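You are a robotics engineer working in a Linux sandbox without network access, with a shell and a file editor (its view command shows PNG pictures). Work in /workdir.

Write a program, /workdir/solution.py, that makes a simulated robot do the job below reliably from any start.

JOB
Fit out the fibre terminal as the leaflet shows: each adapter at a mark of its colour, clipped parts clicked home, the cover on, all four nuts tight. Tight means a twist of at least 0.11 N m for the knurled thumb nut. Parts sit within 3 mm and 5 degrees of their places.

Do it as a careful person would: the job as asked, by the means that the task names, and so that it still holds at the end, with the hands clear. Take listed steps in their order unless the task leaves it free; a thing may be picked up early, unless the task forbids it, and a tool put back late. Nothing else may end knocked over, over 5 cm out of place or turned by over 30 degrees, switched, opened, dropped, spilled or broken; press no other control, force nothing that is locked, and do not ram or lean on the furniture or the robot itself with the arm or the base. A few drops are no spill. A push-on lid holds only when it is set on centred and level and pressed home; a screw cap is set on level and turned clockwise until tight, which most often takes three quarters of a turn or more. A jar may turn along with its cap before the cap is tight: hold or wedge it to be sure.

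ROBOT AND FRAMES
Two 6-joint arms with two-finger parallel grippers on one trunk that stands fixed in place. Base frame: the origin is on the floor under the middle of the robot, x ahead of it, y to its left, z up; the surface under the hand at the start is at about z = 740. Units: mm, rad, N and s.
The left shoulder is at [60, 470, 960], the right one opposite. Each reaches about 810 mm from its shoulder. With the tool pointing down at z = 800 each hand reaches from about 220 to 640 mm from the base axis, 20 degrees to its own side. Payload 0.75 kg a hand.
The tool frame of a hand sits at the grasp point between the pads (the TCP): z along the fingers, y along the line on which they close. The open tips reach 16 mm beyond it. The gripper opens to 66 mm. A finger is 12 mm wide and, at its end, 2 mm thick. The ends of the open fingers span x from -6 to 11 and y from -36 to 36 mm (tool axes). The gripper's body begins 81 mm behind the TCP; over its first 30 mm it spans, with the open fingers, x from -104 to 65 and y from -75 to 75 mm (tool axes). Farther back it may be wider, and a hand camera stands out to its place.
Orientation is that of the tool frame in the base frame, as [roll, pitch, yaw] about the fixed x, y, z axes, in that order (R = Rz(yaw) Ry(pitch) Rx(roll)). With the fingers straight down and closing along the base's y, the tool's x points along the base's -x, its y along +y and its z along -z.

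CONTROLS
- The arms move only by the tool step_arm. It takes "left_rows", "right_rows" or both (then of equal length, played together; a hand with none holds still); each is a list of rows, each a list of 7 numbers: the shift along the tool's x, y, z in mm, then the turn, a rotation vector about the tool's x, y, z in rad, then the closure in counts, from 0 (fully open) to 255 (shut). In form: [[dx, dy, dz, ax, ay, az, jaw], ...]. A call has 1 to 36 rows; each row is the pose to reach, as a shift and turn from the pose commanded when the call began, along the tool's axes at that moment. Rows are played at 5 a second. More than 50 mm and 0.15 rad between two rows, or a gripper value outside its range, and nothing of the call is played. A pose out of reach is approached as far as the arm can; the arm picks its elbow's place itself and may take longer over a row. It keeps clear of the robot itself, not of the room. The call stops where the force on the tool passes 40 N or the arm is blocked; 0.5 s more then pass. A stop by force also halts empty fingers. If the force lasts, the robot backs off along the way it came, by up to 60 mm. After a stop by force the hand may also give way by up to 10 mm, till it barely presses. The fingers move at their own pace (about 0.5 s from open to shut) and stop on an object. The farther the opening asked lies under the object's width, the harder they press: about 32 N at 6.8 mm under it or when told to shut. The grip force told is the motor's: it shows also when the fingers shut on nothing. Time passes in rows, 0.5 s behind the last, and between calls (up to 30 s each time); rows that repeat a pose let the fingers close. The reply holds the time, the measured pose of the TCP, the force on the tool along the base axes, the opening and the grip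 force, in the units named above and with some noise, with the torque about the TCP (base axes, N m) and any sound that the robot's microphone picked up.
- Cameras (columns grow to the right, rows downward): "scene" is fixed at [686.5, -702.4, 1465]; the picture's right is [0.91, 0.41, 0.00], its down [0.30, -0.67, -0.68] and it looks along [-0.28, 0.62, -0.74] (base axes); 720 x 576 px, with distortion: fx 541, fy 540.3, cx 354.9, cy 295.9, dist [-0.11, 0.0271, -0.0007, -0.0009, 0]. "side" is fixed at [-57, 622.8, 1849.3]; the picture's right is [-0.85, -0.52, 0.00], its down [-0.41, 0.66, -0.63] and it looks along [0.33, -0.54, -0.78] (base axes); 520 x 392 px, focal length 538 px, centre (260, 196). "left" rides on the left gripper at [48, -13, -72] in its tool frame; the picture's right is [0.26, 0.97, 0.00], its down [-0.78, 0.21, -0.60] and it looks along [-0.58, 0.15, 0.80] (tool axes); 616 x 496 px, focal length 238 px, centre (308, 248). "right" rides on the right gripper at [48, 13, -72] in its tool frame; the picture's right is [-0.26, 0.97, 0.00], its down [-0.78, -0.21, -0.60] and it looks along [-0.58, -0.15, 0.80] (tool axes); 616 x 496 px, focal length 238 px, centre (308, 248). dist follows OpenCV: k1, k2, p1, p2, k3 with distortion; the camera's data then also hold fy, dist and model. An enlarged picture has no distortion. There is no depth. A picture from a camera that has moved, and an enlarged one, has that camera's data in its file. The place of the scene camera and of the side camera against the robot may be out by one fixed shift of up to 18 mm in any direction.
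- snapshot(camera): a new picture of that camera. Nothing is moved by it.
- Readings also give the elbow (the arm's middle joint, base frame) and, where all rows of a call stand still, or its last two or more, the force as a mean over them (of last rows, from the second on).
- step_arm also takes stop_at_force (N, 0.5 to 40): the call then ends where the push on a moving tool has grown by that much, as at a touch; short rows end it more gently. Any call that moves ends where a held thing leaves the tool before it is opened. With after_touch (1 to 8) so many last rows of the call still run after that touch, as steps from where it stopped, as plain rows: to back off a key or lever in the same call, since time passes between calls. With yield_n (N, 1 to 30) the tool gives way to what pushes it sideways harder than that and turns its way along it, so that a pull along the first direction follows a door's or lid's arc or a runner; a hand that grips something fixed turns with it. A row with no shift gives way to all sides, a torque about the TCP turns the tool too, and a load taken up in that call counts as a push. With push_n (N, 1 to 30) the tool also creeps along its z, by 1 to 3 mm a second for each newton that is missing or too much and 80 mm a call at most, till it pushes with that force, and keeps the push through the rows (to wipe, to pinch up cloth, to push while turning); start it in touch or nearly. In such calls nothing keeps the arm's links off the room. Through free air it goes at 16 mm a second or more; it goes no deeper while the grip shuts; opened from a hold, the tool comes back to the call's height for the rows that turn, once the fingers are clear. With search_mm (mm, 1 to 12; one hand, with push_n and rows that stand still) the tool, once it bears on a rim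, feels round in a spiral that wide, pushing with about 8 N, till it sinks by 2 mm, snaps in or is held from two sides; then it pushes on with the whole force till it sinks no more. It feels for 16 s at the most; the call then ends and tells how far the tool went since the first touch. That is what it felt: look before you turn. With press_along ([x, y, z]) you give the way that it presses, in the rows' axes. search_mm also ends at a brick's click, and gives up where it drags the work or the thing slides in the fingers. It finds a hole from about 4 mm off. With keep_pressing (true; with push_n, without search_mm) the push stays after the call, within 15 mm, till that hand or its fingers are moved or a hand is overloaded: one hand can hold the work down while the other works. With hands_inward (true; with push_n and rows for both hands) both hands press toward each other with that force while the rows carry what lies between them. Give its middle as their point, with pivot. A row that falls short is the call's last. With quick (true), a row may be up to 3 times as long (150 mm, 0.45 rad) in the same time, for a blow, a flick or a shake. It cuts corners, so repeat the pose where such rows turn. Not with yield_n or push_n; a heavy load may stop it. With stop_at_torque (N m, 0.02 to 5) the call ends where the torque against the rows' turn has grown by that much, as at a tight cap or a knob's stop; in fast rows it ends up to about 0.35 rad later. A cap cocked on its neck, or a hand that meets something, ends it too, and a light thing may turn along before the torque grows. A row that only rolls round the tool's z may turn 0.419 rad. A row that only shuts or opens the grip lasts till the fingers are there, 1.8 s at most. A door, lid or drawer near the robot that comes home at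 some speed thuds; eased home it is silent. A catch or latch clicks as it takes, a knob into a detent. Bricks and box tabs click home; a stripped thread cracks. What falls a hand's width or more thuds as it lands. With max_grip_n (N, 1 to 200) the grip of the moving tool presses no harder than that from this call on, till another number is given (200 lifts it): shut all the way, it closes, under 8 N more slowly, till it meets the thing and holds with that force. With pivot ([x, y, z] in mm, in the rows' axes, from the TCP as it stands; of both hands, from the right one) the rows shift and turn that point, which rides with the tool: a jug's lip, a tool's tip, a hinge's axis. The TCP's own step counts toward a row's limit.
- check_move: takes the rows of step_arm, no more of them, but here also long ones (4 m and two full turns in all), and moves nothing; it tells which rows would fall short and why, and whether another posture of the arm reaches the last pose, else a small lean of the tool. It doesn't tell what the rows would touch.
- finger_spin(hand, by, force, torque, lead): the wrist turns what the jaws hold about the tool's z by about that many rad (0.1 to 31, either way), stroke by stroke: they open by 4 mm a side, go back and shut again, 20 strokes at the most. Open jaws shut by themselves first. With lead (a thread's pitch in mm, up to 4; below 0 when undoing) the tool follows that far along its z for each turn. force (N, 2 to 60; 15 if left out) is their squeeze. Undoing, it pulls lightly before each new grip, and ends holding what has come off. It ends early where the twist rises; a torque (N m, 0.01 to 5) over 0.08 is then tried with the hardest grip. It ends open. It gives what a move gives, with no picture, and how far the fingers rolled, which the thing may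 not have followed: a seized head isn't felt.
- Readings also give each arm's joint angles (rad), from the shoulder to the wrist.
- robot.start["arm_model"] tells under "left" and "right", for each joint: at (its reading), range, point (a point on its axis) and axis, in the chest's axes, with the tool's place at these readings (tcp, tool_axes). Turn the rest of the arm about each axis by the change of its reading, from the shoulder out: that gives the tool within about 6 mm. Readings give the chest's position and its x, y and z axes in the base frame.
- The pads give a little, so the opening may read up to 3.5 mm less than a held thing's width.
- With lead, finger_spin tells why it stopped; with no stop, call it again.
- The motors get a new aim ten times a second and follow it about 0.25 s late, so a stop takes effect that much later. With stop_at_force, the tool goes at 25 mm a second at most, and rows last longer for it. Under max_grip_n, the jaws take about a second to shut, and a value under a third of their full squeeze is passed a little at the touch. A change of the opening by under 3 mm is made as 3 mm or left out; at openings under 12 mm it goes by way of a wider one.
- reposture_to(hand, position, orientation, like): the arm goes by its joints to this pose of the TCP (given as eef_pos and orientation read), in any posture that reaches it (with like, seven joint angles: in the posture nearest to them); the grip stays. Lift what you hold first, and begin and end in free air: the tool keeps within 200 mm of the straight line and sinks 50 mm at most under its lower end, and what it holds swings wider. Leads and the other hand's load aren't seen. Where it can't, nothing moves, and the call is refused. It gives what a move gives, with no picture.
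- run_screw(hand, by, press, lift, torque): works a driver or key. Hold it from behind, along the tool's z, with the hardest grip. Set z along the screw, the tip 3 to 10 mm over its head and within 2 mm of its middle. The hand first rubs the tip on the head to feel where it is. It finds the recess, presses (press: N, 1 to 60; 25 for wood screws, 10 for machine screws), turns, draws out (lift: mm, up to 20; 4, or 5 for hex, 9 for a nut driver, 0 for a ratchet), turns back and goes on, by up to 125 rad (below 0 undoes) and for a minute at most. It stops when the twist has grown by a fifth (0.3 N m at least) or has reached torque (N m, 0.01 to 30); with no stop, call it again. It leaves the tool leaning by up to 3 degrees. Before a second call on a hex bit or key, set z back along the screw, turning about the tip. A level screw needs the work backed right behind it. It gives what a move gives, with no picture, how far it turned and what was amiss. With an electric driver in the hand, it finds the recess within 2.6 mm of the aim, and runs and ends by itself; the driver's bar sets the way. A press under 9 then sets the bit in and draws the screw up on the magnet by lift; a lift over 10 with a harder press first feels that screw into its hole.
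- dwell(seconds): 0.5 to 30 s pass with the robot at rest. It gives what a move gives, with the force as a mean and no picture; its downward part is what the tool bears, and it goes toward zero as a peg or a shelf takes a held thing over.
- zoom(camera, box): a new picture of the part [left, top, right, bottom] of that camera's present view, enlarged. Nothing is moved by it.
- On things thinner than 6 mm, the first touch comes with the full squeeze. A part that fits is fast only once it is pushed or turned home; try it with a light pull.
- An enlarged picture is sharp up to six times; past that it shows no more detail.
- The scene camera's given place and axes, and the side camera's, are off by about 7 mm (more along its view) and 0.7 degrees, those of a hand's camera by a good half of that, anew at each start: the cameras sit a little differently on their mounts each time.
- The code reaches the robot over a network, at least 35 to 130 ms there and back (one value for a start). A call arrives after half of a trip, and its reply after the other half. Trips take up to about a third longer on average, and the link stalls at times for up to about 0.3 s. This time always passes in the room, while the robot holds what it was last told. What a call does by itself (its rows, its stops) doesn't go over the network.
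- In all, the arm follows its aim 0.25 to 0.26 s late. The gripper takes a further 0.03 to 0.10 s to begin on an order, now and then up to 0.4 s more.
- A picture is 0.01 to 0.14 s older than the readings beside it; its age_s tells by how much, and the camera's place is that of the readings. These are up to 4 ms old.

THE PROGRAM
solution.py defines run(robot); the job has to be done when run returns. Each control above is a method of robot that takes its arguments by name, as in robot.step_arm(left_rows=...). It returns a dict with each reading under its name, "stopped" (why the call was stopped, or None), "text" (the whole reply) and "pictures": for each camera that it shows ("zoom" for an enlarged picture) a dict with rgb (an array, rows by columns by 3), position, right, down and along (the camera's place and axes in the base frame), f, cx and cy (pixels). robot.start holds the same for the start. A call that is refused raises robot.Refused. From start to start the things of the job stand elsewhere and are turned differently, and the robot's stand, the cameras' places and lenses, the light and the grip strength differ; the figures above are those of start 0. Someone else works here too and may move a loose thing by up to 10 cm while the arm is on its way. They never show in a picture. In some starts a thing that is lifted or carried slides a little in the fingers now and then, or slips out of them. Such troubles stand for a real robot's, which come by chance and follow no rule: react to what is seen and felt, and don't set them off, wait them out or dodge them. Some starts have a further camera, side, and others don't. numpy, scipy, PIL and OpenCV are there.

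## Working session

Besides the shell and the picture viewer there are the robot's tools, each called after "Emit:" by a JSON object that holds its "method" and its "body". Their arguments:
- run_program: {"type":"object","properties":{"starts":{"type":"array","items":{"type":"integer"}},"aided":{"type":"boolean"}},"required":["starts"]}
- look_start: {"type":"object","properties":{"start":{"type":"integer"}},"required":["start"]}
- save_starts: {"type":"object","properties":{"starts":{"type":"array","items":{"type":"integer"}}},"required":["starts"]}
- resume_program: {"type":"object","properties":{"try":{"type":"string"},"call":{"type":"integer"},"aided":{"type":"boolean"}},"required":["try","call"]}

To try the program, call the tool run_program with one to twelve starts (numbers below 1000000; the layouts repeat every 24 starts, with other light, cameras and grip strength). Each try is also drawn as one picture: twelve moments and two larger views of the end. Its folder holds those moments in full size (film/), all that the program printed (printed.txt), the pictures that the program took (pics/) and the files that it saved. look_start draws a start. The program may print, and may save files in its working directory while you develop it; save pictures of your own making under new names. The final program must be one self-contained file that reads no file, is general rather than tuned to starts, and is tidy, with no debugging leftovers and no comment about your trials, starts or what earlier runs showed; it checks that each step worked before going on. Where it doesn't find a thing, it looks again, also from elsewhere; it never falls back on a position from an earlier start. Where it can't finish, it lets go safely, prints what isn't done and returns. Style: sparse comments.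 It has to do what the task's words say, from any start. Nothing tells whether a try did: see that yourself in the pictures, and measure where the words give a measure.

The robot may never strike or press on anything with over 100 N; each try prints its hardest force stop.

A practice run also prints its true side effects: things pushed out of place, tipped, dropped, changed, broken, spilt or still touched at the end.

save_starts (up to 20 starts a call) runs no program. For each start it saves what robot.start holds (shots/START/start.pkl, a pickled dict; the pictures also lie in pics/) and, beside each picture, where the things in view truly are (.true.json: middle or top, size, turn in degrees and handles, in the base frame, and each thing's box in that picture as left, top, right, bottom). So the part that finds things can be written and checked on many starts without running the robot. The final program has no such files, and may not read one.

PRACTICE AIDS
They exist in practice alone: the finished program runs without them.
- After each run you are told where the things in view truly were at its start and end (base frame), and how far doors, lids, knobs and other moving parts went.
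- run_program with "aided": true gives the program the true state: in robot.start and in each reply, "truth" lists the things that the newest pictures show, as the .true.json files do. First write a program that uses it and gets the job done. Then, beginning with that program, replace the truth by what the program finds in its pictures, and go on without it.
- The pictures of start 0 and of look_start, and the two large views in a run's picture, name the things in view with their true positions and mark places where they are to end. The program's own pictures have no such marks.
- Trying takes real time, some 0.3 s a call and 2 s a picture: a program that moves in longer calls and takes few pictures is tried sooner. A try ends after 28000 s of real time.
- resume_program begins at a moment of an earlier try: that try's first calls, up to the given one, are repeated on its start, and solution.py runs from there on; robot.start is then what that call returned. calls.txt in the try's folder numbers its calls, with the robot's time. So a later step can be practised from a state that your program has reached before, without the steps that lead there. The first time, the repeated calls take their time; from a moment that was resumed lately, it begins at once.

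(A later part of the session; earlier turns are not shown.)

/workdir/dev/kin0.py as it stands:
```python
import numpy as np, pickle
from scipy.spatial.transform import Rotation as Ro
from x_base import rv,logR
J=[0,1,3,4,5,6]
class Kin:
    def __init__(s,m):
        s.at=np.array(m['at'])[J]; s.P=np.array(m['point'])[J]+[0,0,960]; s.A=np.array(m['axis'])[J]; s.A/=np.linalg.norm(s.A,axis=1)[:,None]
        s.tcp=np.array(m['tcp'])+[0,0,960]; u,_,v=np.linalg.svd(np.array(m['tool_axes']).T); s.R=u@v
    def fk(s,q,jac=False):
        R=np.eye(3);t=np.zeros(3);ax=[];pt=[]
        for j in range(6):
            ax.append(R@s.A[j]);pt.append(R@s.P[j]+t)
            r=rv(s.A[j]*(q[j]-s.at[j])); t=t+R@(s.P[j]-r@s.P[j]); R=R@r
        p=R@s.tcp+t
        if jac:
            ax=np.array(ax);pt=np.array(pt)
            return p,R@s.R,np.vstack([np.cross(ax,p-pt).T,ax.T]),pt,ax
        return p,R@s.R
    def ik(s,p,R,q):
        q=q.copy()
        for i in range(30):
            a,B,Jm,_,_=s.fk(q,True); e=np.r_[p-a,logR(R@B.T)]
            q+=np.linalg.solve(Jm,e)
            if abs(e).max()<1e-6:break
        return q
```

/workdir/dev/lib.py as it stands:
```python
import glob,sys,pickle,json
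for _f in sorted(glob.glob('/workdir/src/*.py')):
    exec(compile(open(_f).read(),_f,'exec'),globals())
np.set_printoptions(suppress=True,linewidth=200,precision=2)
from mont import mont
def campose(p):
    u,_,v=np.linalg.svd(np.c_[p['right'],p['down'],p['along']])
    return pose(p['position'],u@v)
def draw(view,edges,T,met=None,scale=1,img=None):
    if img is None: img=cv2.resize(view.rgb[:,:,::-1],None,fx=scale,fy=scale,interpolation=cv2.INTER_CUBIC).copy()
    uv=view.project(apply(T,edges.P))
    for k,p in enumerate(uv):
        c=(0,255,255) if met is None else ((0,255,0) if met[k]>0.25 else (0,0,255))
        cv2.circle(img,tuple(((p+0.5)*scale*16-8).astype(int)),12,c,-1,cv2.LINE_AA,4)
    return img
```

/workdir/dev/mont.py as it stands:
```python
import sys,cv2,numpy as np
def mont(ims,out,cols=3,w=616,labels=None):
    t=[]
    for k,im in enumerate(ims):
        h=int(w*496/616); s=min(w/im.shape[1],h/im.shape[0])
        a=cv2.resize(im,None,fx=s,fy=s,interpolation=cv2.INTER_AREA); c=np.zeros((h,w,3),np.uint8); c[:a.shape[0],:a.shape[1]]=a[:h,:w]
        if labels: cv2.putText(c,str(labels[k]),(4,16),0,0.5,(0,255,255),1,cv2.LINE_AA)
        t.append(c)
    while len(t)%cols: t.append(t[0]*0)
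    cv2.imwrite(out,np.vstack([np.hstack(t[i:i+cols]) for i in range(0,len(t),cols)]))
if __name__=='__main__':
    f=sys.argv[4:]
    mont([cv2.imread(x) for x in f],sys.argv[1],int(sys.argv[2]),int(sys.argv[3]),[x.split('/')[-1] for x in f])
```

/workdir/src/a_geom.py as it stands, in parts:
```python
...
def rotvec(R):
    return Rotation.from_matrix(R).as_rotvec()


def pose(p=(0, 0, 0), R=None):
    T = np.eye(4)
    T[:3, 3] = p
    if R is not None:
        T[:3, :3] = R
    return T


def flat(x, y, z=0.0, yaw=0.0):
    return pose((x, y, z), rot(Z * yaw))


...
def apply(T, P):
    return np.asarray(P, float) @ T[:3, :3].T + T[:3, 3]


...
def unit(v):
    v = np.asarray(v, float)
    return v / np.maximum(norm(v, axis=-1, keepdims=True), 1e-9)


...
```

View /tmp/m.png

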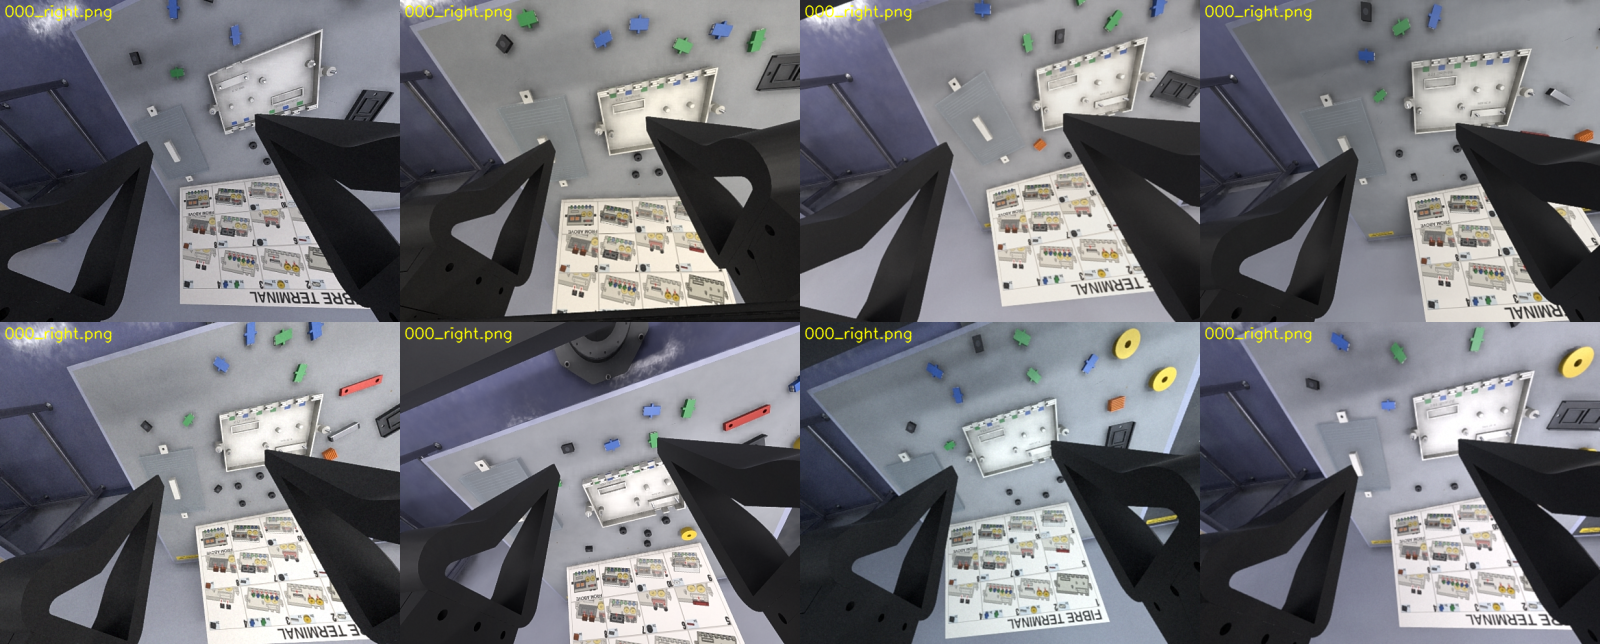

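```bash
cd /workdir && cat > dev/truth.py <<'EOF'
import json,glob,numpy as np
def truth(s):
    out={}
    for f in sorted(glob.glob(f'/workdir/shots/{s}/pics/*.true.json')):
        d=json.load(open(f)); d=d if isinstance(d,list) else d.get('things',d)
        for t in d: out[json.dumps([t.get('name'),t.get('middle',t.get('top'))])]=t
    return list(out.values())
if __name__=='__main__':
    for t in truth(1): print(t)
EOF
python3 dev/truth.py | cut -c1-330
```

```text
{'name': 'terminal shell', 'centre': [454.0, -150.0, 764.0], 'size': [237.0, 136.0, 48.0], 'yaw': 94.0, 'tilt': 0, 'foot_top_z': [740.0, 788.0], 'box': [170, 187, 277, 275]}
{'name': 'cable clamp', 'centre': [309.0, 105.0, 744.0], 'size': [68.0, 14.0, 8.0], 'yaw': 60.0, 'tilt': 0, 'foot_top_z': [740.0, 748.0], 'box': [348, 258, 364, 288]}
{'name': 'splice deck', 'centre': [564.0, 55.0, 745.0], 'size': [100.0, 54.0, 11.0], 'yaw': 160.0, 'tilt': 0, 'foot_top_z': [740.0, 751.0], 'box': [204, 302, 266, 345]}
{'name': 'clear terminal cover', 'centre': [539.0, -389.0, 757.0], 'size': [240.0, 136.0, 34.0], 'yaw': 5.0, 'tilt': 0, 'foot_top_z': [740.0, 774.0], 'box': [84, 154, 189, 222]}
{'name': 'blue adapter', 'centre': [280.0, -286.0, 745.0], 'size': [21.0, 27.0, 10.0], 'yaw': -109.0, 'tilt': 0, 'foot_top_z': [740.0, 750.0], 'box': [245, 164, 257, 172]}
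{'name': 'green adapter', 'centre': [283.0, -146.0, 745.0], 'size': [21.0, 27.0, 10.0], 'yaw': -61.0, 'tilt': 0, 'foot_top_z': [740.0, 750.0], 'box': [281, 192, 290, 204]}
{'name': 'cable grommet', 'centre': [326.0, -387.0, 746.0], 'size': [21.0, 11.0, 15.0], 'yaw': 173.0, 'tilt': 90, 'foot_top_z': [740.0, 751.0], 'box': [208, 150, 218, 159]}
{'name': 'fibre spool', 'centre': [336.0, 1.0, 748.0], 'size': [39.0, 39.0, 17.0], 'yaw': -58.0, 'tilt': 0, 'foot_top_z': [740.0, 757.0], 'box': [301, 236, 321, 254]}
{'name': 'splitter module', 'centre': [323.0, 228.0, 746.0], 'size': [56.0, 12.0, 15.0], 'yaw': -12.0, 'tilt': 90, 'foot_top_z': [740.0, 752.0], 'box': [384, 308, 416, 329]}
{'name': 'knurled thumb nut', 'centre': [656.0, -61.0, 747.0], 'size': [19.0, 19.0, 14.0], 'yaw': 129.0, 'tilt': 0, 'foot_top_z': [740.0, 754.0], 'box': [152, 299, 163, 310]}
```

```bash
cd /workdir/dev && cat > maps.py <<'EOF'
from lib import *
from truth import truth
ims=[];mx=[]
col={'blue':(255,120,0),'green':(0,200,0),'fibre':(0,220,255),'clamp':(0,0,255),'deck':(90,90,90),'grommet':(160,60,160),'nut':(0,0,0),'splitter':(200,200,0),'shell':(255,255,255),'cover':(255,220,200)}
for s in range(20):
    im=np.full((250,400,3),150,np.uint8); k=0.38
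    px=lambda p:(int(200-p[1]*k-15),int(250-(p[0]-130)*k))
    for sg in(1,-1): cv2.circle(im,px((60,470*sg)),int(585*k),(120,120,120),1)
    far=[]
    for t in truth(s):
        c=[v for n,v in col.items() if n in t['name']][0]; a,b,h=t['size']
        if t['tilt']>45: b=h
        T=flat(*t['centre'],rad(t['yaw'])); P=apply(T,[[a/2,b/2,0],[-a/2,b/2,0],[-a/2,-b/2,0],[a/2,-b/2,0]])
        cv2.fillPoly(im,[np.array([px(p) for p in P])],c)
        r=min(np.hypot(t['centre'][0]-60,t['centre'][1]-470*sg) for sg in(1,-1))
        if r>590: far.append((t['name'].split()[-1],int(r)))
    print(s,len(truth(s)),far)
    cv2.putText(im,str(s),(4,16),0,0.5,(0,0,0),1); im[:1]=0; im[:,:1]=0; ims.append(im)
cv2.imwrite('/tmp/m.png',np.vstack([np.hstack(ims[i:i+4]) for i in range(0,20,4)]))
EOF
python3 maps.py
```

```text
0 10 [('nut', 638)]
1 10 [('deck', 652), ('nut', 722)]
2 10 [('module', 641), ('nut', 712)]
3 10 [('clamp', 672), ('nut', 627)]
4 10 [('nut', 680)]
5 10 [('clamp', 620), ('nut', 634)]
6 10 [('clamp', 598), ('nut', 684)]
7 10 [('module', 692), ('nut', 664)]
8 10 [('spool', 673), ('nut', 617)]
9 10 [('clamp', 689), ('module', 610), ('nut', 590)]
10 10 [('nut', 645)]
11 10 [('deck', 625)]
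12 10 [('module', 628), ('nut', 657)]
13 10 [('nut', 692)]
14 10 [('module', 597)]
15 10 [('module', 698), ('nut', 676)]
16 10 []
17 10 [('module', 708), ('nut', 670)]
18 10 [('nut', 595)]
19 10 []
```

View /tmp/m.png

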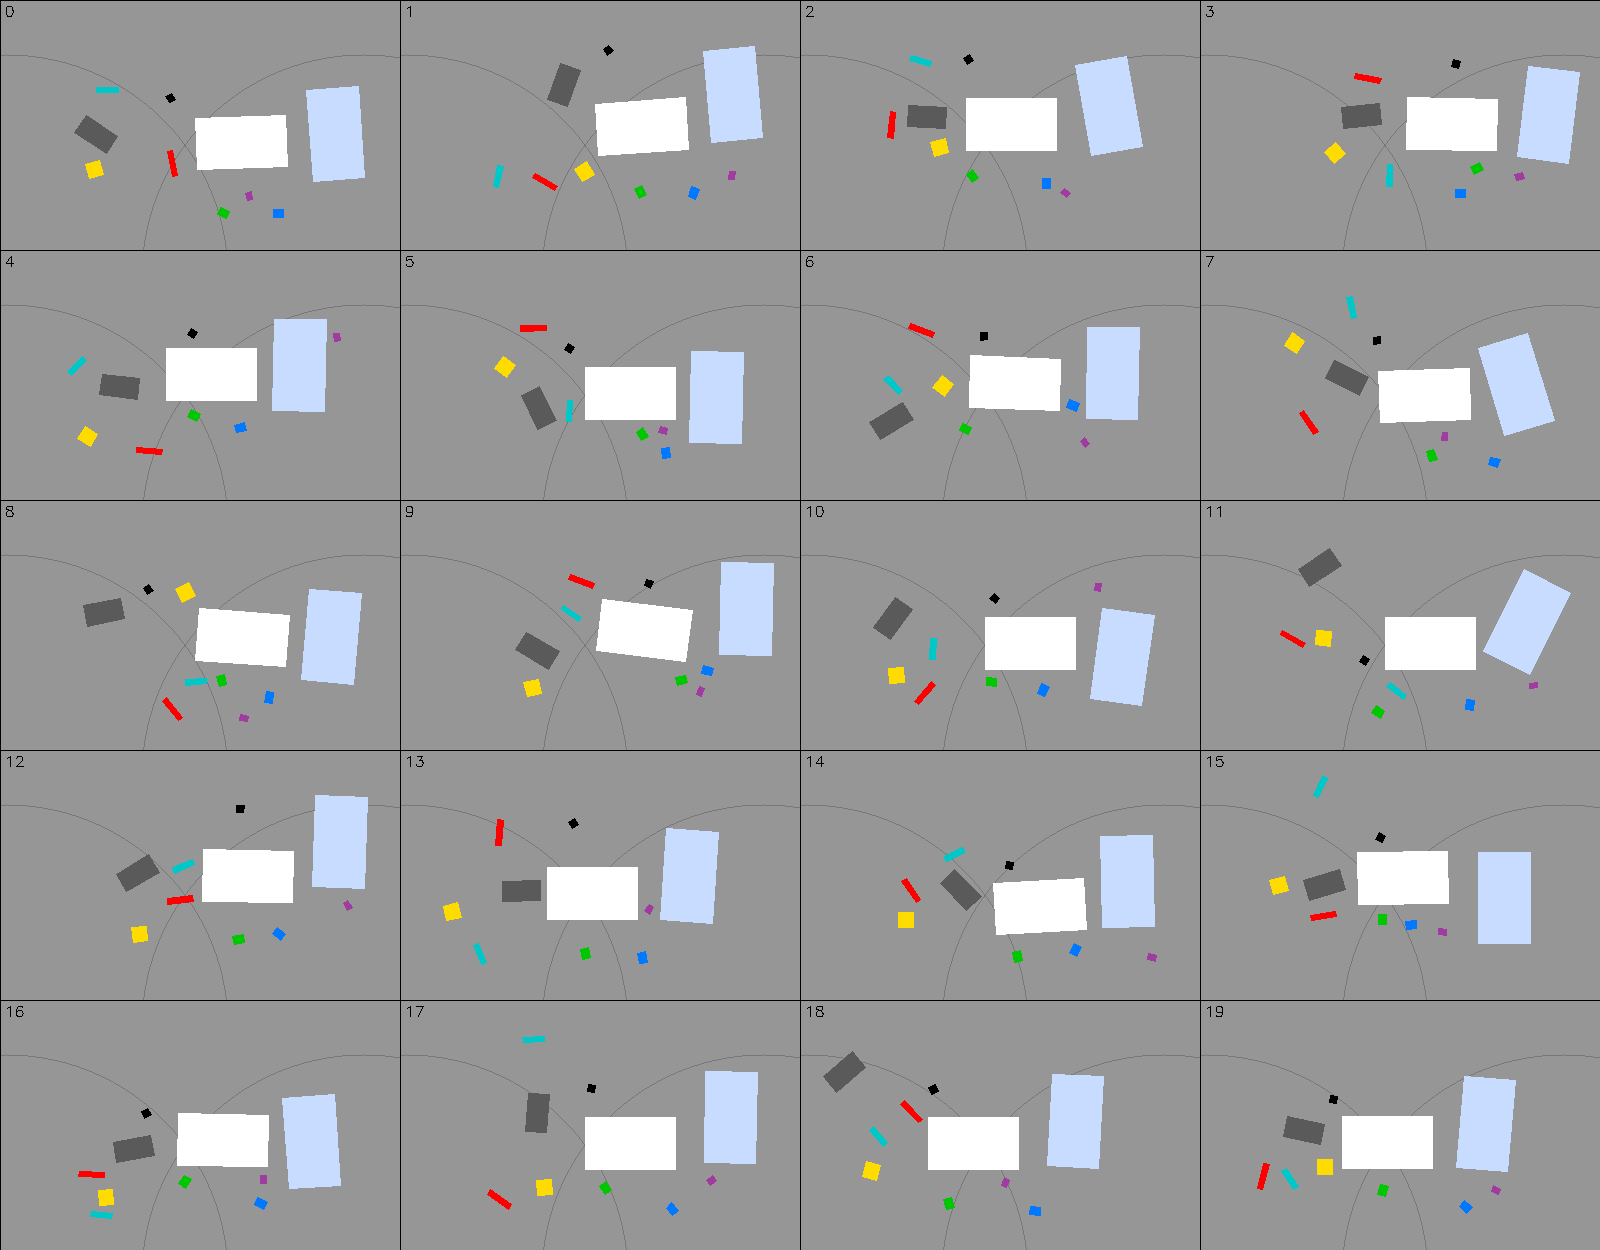

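```bash
cd /workdir && sed -i "s/t.get('middle',t.get('top'))/t['centre']/" dev/truth.py && python3 dev/mont.py /tmp/m.png 3 560 shots/{2,5,9,14,15,18}/pics/000_scene.png
```

```text
(no output)
```

View /tmp/m.png

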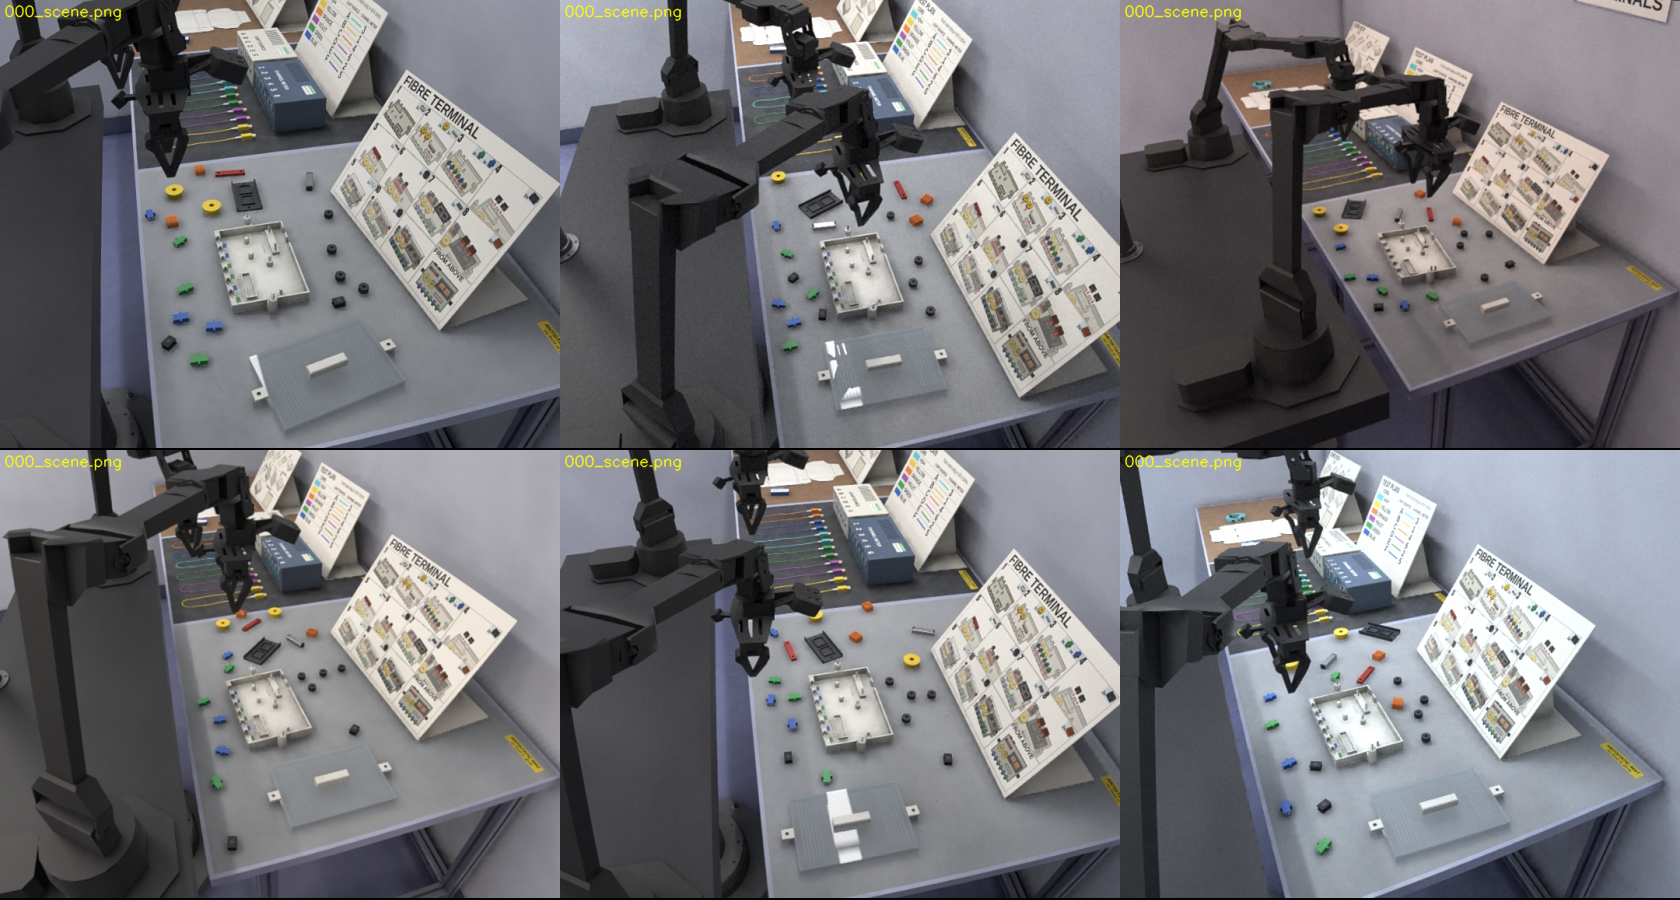

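```bash
cd /workdir/dev && cat > plat.py <<'EOF'
from lib import *
def ray(p,uv):
    K=np.array([[p['f'],0,p['cx']-.5],[0,p.get('fy',p['f']),p['cy']-.5],[0,0,1]])
    n=cv2.undistortPoints(np.array([[uv]],float),K,np.array(p.get('dist',[0]*5),float))[0,0]
    C=campose(p); return C[:3,3],C[:3,:3]@np.r_[n,1]
def onz(p,uv,z):
    o,d=ray(p,uv); return o+d*(z-o[2])/d[2]
def proj(p,P):
    K=np.array([[p['f'],0,p['cx']-.5],[0,p.get('fy',p['f']),p['cy']-.5],[0,0,1]])
    return cv2.projectPoints(apply(inv(campose(p)),P),np.zeros(3),np.zeros(3),K,np.array(p.get('dist',[0]*5),float))[0][:,0]
k=720/560
S={s:pickle.load(open(f'/workdir/shots/{s}/start.pkl','rb')) for s in (2,5,9,14,15,18)}
# table corners (near right, far right), leaflet foot (left,right), leaflet top (left,right)
pts={5:[None,None,(371,237),(467,397),(455,134),None],9:[(290,385),(558,297),(333,183),(429,264),(381,102),(490,155)],14:[(211,430),(558,327),(331,183),(419,291),(391,86),(517,171)],15:[None,None,(371,199),(448,347),(445,99),None],18:[None,(542,330),(296,196),(382,307),(358,95),(474,176)]}
for s,P in pts.items():
    p=S[s]['pictures']['scene']; f=lambda uv,z=740: None if uv is None else onz(p,np.array(uv)*k,z).round()
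    a,b=f(P[2]),f(P[3]); o,d=ray(p,np.array(P[4])*k); t=unit(b-a); top=o+d*((a-o)@t)/(d@t)
    print(s,'corners',f(P[0]),f(P[1]),'foot',a,b,'top',top.round())
ims=[]
for s in(2,9,15,18):
    p=S[s]['pictures']['scene']; im=p['rgb'][:,:,::-1].copy(); im=(255*(im/255.)**0.6).astype(np.uint8)
    for x,c in((140,(0,0,255)),(170,(0,255,0))):
        uv=proj(p,[[x,y,833] for y in range(-640,500,40)])
        for u in uv: cv2.circle(im,tuple(np.round(u).astype(int)),1,c,-1)
    ims.append(im[:,:400])
cv2.imwrite('/tmp/m.png',np.hstack(ims))
EOF
python3 plat.py
```

```text
5 corners None None foot [609. -35. 740.] [ 645. -448.  740.] top [758. -22. 999.]
9 corners [ 257. -515.  740.] [ 928. -537.  740.] foot [733. 180. 740.] [ 734. -304.  740.] top [885. 180. 983.]
14 corners [ 187. -487.  740.] [ 888. -483.  740.] foot [625. 115. 740.] [ 659. -314.  740.] top [ 771.  127. 1007.]
15 corners None None foot [683. 101. 740.] [ 686. -314.  740.] top [810. 102. 998.]
18 corners None [ 874. -353.  740.] foot [651. 250. 740.] [ 632. -178.  740.] top [805. 243. 991.]
```

View /tmp/m.png

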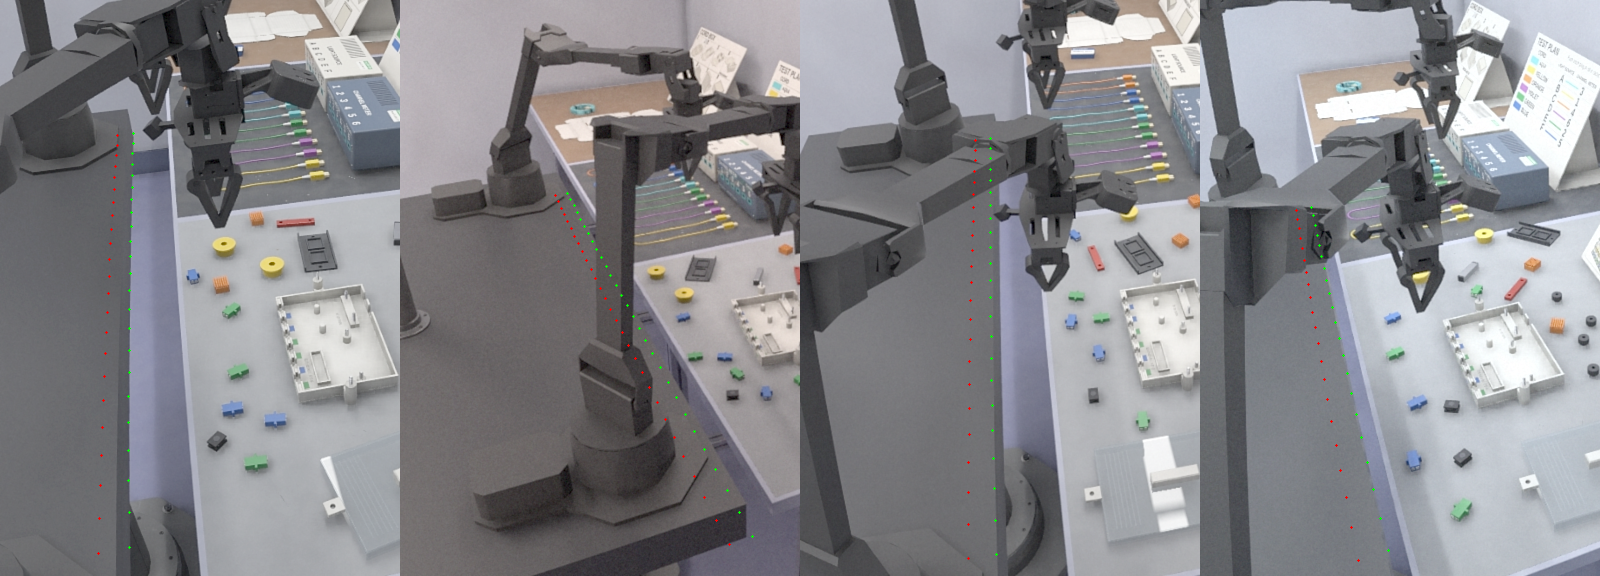

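```bash
cd /workdir/dev && cat > jid2.py <<'EOF'
from lib import *
from kin0 import Kin,J
for s in (3,5):
    am,out=pickle.load(open(f'/workdir/runs/008_start{s}/log.pkl','rb'))
    K={h:Kin(am[h]) for h in am if h in('left','right')}
    for seg in range(3):
        E=[];W=[];Tau=[]
        for h,qc,r,tag in out[46*seg+1:46*seg+46]:
            q=np.array(r[h+'_joint angles'])[J]; Jm=K[h].fk(q,True)[2].copy(); Jm[:3]/=1000
            E.append(qc-q); W.append(np.r_[r[h+'_contact_force'],r[h+'_torque']]); Tau.append(Jm.T@W[-1])
        E=np.array(E);W=np.array(W);Tau=np.array(Tau)
        A=np.c_[E-E.mean(0),np.ones(len(E))]
        c=np.linalg.lstsq(A,Tau,rcond=None)[0]
        print(s,seg,'diag',np.diag(c[:6]).round(0),'res',(Tau-A@c).std(0),'Wstd',W.std(0))
        if seg==0: print(c[:6].T.round(0))
EOF
python3 jid2.py; grep -h -A3 -i "step_arm" ../runs/007_start3/calls.txt | head -5
```

```text
3 0 diag [ -58.  -56. -277.  -19. -152.  -15.] res [0.22 0.36 0.64 0.11 0.32 0.05] Wstd [4.14 3.63 2.95 0.05 0.08 0.1 ]
[[ -58.   -5.   15.    5.   14.    7.]
 [   9.  -56. -140.  -19.  -88.  -16.]
 [  50.   89. -277.   24. -254.  -53.]
 [ -21.   -1.    4.  -19.    3.  -12.]
 [  33.   88. -150.   22. -152.  -31.]
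 [  -0.    0.    1.  -15.    2.  -15.]]
3 1 diag [ -35.  -71. -250.  -20.  -51.  -10.] res [0.19 0.22 0.45 0.09 0.2  0.05] Wstd [3.15 1.99 3.27 0.06 0.06 0.08]
3 2 diag [ -28.  -32. -338.  -15. -266.  -14.] res [0.31 0.46 0.91 0.11 0.59 0.04] Wstd [5.88 5.27 2.22 0.08 0.08 0.1 ]
5 0 diag [ -42.  -69. -297.  -34. -144.  -17.] res [0.21 0.4  0.79 0.09 0.43 0.05] Wstd [4.39 3.49 3.34 0.07 0.08 0.1 ]
[[ -42.   18.   -3.  -53.  -23.  -13.]
 [  -4.  -69. -154.  -24. -109.   10.]
 [   3.   96. -297.  -54. -260.    2.]
 [ -17.    3.   -1.  -34.   -6.  -18.]
 [   3.   98. -157.  -32. -144.    0.]
 [  -0.   -1.   -1.  -13.    5.  -17.]]
5 1 diag [ -29.  -73. -239.  -30.  -77.  -12.] res [0.16 0.21 0.53 0.08 0.28 0.05] Wstd [3.72 1.99 3.36 0.06 0.07 0.11]
5 2 diag [ -70.  -43. -300.  -17. -219.  -14.] res [0.25 0.42 0.83 0.1  0.55 0.04] Wstd [6.66 5.97 2.55 0.07 0.07 0.1 ]
11 14.7 s step_arm
12 15.5 s step_arm
13 16.4 s step_arm
14 17.1 s step_arm
15 17.9 s step_arm
```

```bash
cd /workdir
cat > src/e_chain.py <<'EOF'


# ---------------------------------------------------------------- kinematics

JOINTS = [0, 1, 3, 4, 5, 6]
TOOL_AT_ZERO = np.array([[0., 0, 1], [0, 1, 0], [-1, 0, 0]])
DOWN = np.diag([-1., 1, -1])


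def about(axis, angle):
    """Rotation matrices about x, y or z (0, 1, 2) for an array of angles."""
    angle = np.asarray(angle, float)
    i, j = (axis + 1) % 3, (axis + 2) % 3
    R = np.zeros(angle.shape + (3, 3))
    R[..., axis, axis] = 1
    R[..., i, i] = R[..., j, j] = np.cos(angle)
    R[..., j, i] = np.sin(angle)
    R[..., i, j] = -R[..., j, i]
    return R


class Chain:
    """Waist, shoulder, elbow and a spherical wrist, measured from the robot's arm model."""

    def __init__(self, model, height):
        P, at = np.array(model["point"])[JOINTS], np.array(model["at"])[JOINTS]
        self.shoulder = P[1] + Z * height
        upper = P[2] - P[1]
        self.upper, self.fore, self.hand = norm(upper), norm(P[4] - P[2]), norm(model["tcp"] - P[4])
        self.crook = np.arctan2(upper @ rot(Z * at[0])[:, 0], upper[2]) - at[1]
        self.low, self.high = np.array(model["range"])[JOINTS].T

    def frames(self, q):
        """The tool's pose, and a point on each joint's axis with that axis."""
        waist = about(2, q[0])
        fore = waist @ about(1, q[1] + q[2] - PI / 2)
        rolled = fore @ about(0, q[3])
        hand = rolled @ about(1, q[4]) @ about(0, q[5])
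        elbow = self.shoulder + waist @ about(1, q[1] + self.crook)[:, 2] * self.upper
        wrist = elbow + fore[:, 0] * self.fore
        points = np.array([self.shoulder, self.shoulder, elbow, wrist, wrist, wrist])
        axes = np.array([Z, waist[:, 1], waist[:, 1], fore[:, 0], rolled[:, 1], hand[:, 0]])
        return pose(wrist + hand[:, 0] * self.hand, hand @ TOOL_AT_ZERO), points, axes

    def fk(self, q):
        return self.frames(q)[0]

    def jacobian(self, q, at=None):
        T, points, axes = self.frames(q)
        return np.vstack([np.cross(axes, (T[:3, 3] if at is None else at) - points).T, axes.T])

    def ik(self, T):
        """Joint angles for one pose or a stack of them, elbow up; beyond reach the elbow is straight."""
        R = T[..., :3, :3]
        d = T[..., :3, 3] - R[..., 2] * self.hand - self.shoulder
        waist, out, up = np.arctan2(d[..., 1], d[..., 0]), np.hypot(d[..., 0], d[..., 1]), d[..., 2]
        a, b = self.upper, self.fore
        bend = np.arccos(np.clip((out ** 2 + up ** 2 - a * a - b * b) / (2 * a * b), -1, 1))
        lean = np.arctan2(out, up) - np.arctan2(b * np.sin(bend), a + b * np.cos(bend))
        M = np.swapaxes(about(2, waist) @ about(1, lean + bend - PI / 2), -1, -2) @ R @ TOOL_AT_ZERO.T
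        return np.stack([waist, lean - self.crook, bend + self.crook, np.arctan2(M[..., 1, 0], -M[..., 2, 0]),
                         np.arccos(np.clip(M[..., 0, 0], -1, 1)), np.arctan2(M[..., 0, 1], M[..., 0, 2])], -1)
EOF
cd dev && cat > t1.py <<'EOF'
from lib import *
for s in range(0,20,3):
    st=pickle.load(open(f'/workdir/shots/{s}/start.pkl','rb'))
    for h in('left','right'):
        c=Chain(st['arm_model'][h],960); q=np.array(st[h+'_joint angles'])[JOINTS]; T=c.fk(q)
        Tr=pose(st[h+'_eef_pos'],Rotation.from_euler('xyz',st[h+'_orientation']).as_matrix())
        M=inv(T)@campose(st['pictures'][h])
        print(s,h[0],st['chest position'],np.round([c.upper,c.fore,c.hand,c.crook*1e3],1),T[:3,3]-Tr[:3,3],np.abs(c.ik(T)-q).max()<1e-9,'cam',M[:3,3],M[:3,2],st['pictures'][h]['f'])
am,out=pickle.load(open(f'/workdir/runs/008_start3/log.pkl','rb'))
c=Chain(am['right'],960); E=[];Q=[]
for h,qc,r,tag in out[:138]:
    q=np.array(r[h+'_joint angles'])[JOINTS]; T=c.fk(q); Q.append(q)
    Tr=pose(r[h+'_eef_pos'],Rotation.from_euler('xyz',r[h+'_orientation']).as_matrix()); E.append(np.r_[T[:3,3]-Tr[:3,3],rotvec(T[:3,:3]@Tr[:3,:3].T)*1e3])
E=np.array(E)
for k in range(3): print(E[46*k:46*k+46].mean(0),E[46*k:46*k+46].std(0))
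print(np.unique(np.round(np.array(Q)[:46,4]*1e3)))
print(st['pictures']['right']['right'].tolist())
EOF
python3 t1.py
```

```text
0 l [-0.2, -0.1, 960.0] [ 305.8  300.   199.8 -702. ] [-152.68  569.55   55.76] True cam [-101.78 -585.09   -6.71] [-0.58  0.18  0.8 ] 237.9
0 r [-0.2, -0.1, 960.0] [305.8 300.  199.7 195.8] [-0.28  0.15  0.01] True cam [ 48.54  12.77 -72.43] [-0.58 -0.15  0.8 ] 237.9
3 l [-0.0, -0.0, 960.1] [  305.8   300.    199.8 -1101.4] [-200.69  568.66   82.58] True cam [-150.79 -583.65   17.92] [-0.58  0.18  0.8 ] 237.9
3 r [-0.0, -0.0, 960.1] [305.8 300.  199.7 196. ] [-0.14 -0.48  0.05] True cam [ 48.34  12.85 -72.16] [-0.58 -0.15  0.8 ] 237.9
6 l [-0.1, 0.0, 959.9] [ 305.8  300.1  199.7 -356.9] [-102.65  534.08   28.57] True cam [ -54.09 -548.72  -36.78] [-0.58  0.17  0.8 ] 237.9
6 r [-0.1, 0.0, 959.9] [305.9 299.9 199.7 196.2] [-0.39 -0.17  0.06] True cam [ 47.76  12.73 -72.54] [-0.58 -0.15  0.8 ] 237.9
9 l [-0.0, -0.2, 960.1] [ 305.8  300.1  199.7 -766.3] [-160.5   574.69   60.85] True cam [-111.63 -588.56   -2.21] [-0.58  0.18  0.8 ] 237.9
9 r [-0.0, -0.2, 960.1] [305.8 300.  199.7 195.8] [-0.03  0.35 -0.06] True cam [ 48.09  12.54 -72.45] [-0.58 -0.15  0.8 ] 237.9
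12 l [0.1, -0.1, 960.0] [ 305.9  300.   199.8 -685. ] [-125.57  571.89   31.18] True cam [ -74.89 -587.95  -29.7 ] [-0.58  0.18  0.79] 237.9
12 r [0.1, -0.1, 960.0] [305.9 300.  199.7 195.9] [-0.18  0.19  0.1 ] True cam [ 48.81  12.62 -72.55] [-0.58 -0.15  0.8 ] 237.9
15 l [0.1, -0.1, 960.0] [ 305.9  299.9  199.7 -109.6] [-60.43 499.31  10.33] True cam [  -9.22 -514.65  -53.97] [-0.58  0.18  0.8 ] 237.9
15 r [0.1, -0.1, 960.0] [305.8 300.1 199.8 195.9] [ 0.04 -0.18 -0.04] True cam [ 48.75  13.15 -72.49] [-0.58 -0.15  0.8 ] 237.9
18 l [-0.0, 0.2, 959.9] [305.9 300.  199.7  46.2] [-38.6  364.44  10.82] True cam [  10.62 -379.03  -58.19] [-0.58  0.17  0.8 ] 237.9
18 r [-0.0, 0.2, 959.9] [305.9 300.  199.8 196. ] [0.14 0.46 0.17] True cam [ 49.01  12.39 -72.29] [-0.58 -0.15  0.8 ] 237.9
[-0.06  0.02 -0.05 -0.03  0.57  1.01] [0.24 0.28 0.22 0.74 0.82 1.04]
[-0.04 -0.11 -0.03 -1.03  0.26  1.09] [0.29 0.24 0.24 0.89 0.92 1.11]
[-0.01  0.22  0.16  0.94 -0.18  1.03] [0.24 0.32 0.41 1.2  0.99 0.93]
[1037. 1038. 1040. 1042. 1044. 1045. 1047. 1049. 1051. 1052. 1054. 1056. 1058. 1059. 1063. 1068. 1070. 1072. 1073. 1075. 1082. 1084. 1089.]
[0.2479, 0.9685, -0.0229]
```

```bash
cd /workdir/dev && cat > t2.py <<'EOF'
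from lib import *
st=pickle.load(open(f'/workdir/shots/3/start.pkl','rb')); print(st['arm_model']['left'])
for s in (1,4,7,9,12,15,17,19):
    st=pickle.load(open(f'/workdir/shots/{s}/start.pkl','rb'))
    for h in('right',):
        Tr=pose(st[h+'_eef_pos'],Rotation.from_euler('xyz',st[h+'_orientation']).as_matrix())
        M=inv(Tr)@campose(st['pictures'][h]); p=st['pictures'][h]
        print(s,M[:3,3],M[:3,0],M[:3,1],M[:3,2],p['f'],p['cx'],p['cy'],p['rgb'].shape,st[h+'_opening'],sorted(p))
EOF
python3 t2.py
```

```text
{'at': [0.97948, 0.67719, 0.0, 0.67056, 0.00157, 1.81724, 0.97372], 'range': [[-3.05433, 3.05433], [-1.81514, 1.22173], [0.0, 0.0], [0.03491, 3.10669], [-3.05433, 3.05433], [-1.8326, 2.19911], [-3.05433, 3.05433]], 'point': [[60.0, 470.0, -48.0], [60.0, 470.0, 0.0], [60.0, 470.0, 0.0], [190.6, 275.4, 196.5], [299.4, 113.5, 240.7], [353.7, 32.5, 262.9], [352.2, 34.5, 158.2]], 'axis': [[0.0, 0.0, -1.0], [0.8302, 0.5574, 0.0], [0.0, 0.0, 0.0], [0.8302, 0.5574, 0.0], [-0.5436, 0.8097, -0.2213], [0.8304, 0.5571, -0.0015], [0.0143, -0.0185, 0.9997]], 'slides': [False, False, False, False, False, False, False], 'tcp': [351.0, 36.2, 63.2], 'tool_axes': [[-0.9999, 0.0053, 0.0136], [0.0055, 0.9998, 0.0185], [-0.0135, 0.0185, -0.9997]]}
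1 [ 48.13  12.26 -72.36] [-0.26  0.97 -0.  ] [-0.78 -0.21 -0.6 ] [-0.58 -0.15  0.8 ] 237.9 308.0 248.0 (496, 616, 3) 66.0 ['age_s', 'along', 'cx', 'cy', 'down', 'f', 'position', 'rgb', 'right']
4 [ 48.73  13.04 -72.55] [-0.26  0.97  0.  ] [-0.77 -0.21 -0.6 ] [-0.58 -0.15  0.8 ] 237.9 308.0 248.0 (496, 616, 3) 66.0 ['age_s', 'along', 'cx', 'cy', 'down', 'f', 'position', 'rgb', 'right']
7 [ 48.09  13.16 -72.46] [-0.25  0.97  0.  ] [-0.78 -0.2  -0.6 ] [-0.58 -0.15  0.8 ] 237.9 308.0 248.0 (496, 616, 3) 65.9 ['age_s', 'along', 'cx', 'cy', 'down', 'f', 'position', 'rgb', 'right']
9 [ 48.09  12.8  -72.43] [-0.25  0.97  0.  ] [-0.78 -0.2  -0.6 ] [-0.58 -0.15  0.8 ] 237.9 308.0 248.0 (496, 616, 3) 66.0 ['age_s', 'along', 'cx', 'cy', 'down', 'f', 'position', 'rgb', 'right']
12 [ 48.85  12.71 -72.77] [-0.26  0.97 -0.  ] [-0.78 -0.21 -0.6 ] [-0.58 -0.15  0.8 ] 237.9 308.0 248.0 (496, 616, 3) 66.0 ['age_s', 'along', 'cx', 'cy', 'down', 'f', 'position', 'rgb', 'right']
15 [ 48.72  12.95 -72.44] [-0.26  0.97  0.  ] [-0.78 -0.2  -0.6 ] [-0.58 -0.15  0.8 ] 237.9 308.0 248.0 (496, 616, 3) 65.9 ['age_s', 'along', 'cx', 'cy', 'down', 'f', 'position', 'rgb', 'right']
17 [ 47.99  12.39 -72.46] [-0.26  0.97 -0.  ] [-0.78 -0.21 -0.6 ] [-0.58 -0.15  0.8 ] 237.9 308.0 248.0 (496, 616, 3) 65.9 ['age_s', 'along', 'cx', 'cy', 'down', 'f', 'position', 'rgb', 'right']
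19 [ 47.84  12.89 -72.38] [-0.26  0.97 -0.  ] [-0.77 -0.21 -0.6 ] [-0.58 -0.15  0.8 ] 237.9 308.0 248.0 (496, 616, 3) 65.9 ['age_s', 'along', 'cx', 'cy', 'down', 'f', 'position', 'rgb', 'right']
```

```bash
cd /workdir/dev && cat > t3.py <<'EOF'
from lib import *
ims=[]
for s in (3,4,15,17,12,7):
    p=pickle.load(open(f'/workdir/shots/{s}/start.pkl','rb'))['pictures']['right']
    ims.append((255*(p['rgb'][:,:,::-1]/255.)**0.6).astype(np.uint8))
mont(ims,'/tmp/m.png',3,500,(3,4,15,17,12,7))
EOF
python3 t3.py
```

```text
(no output)
```

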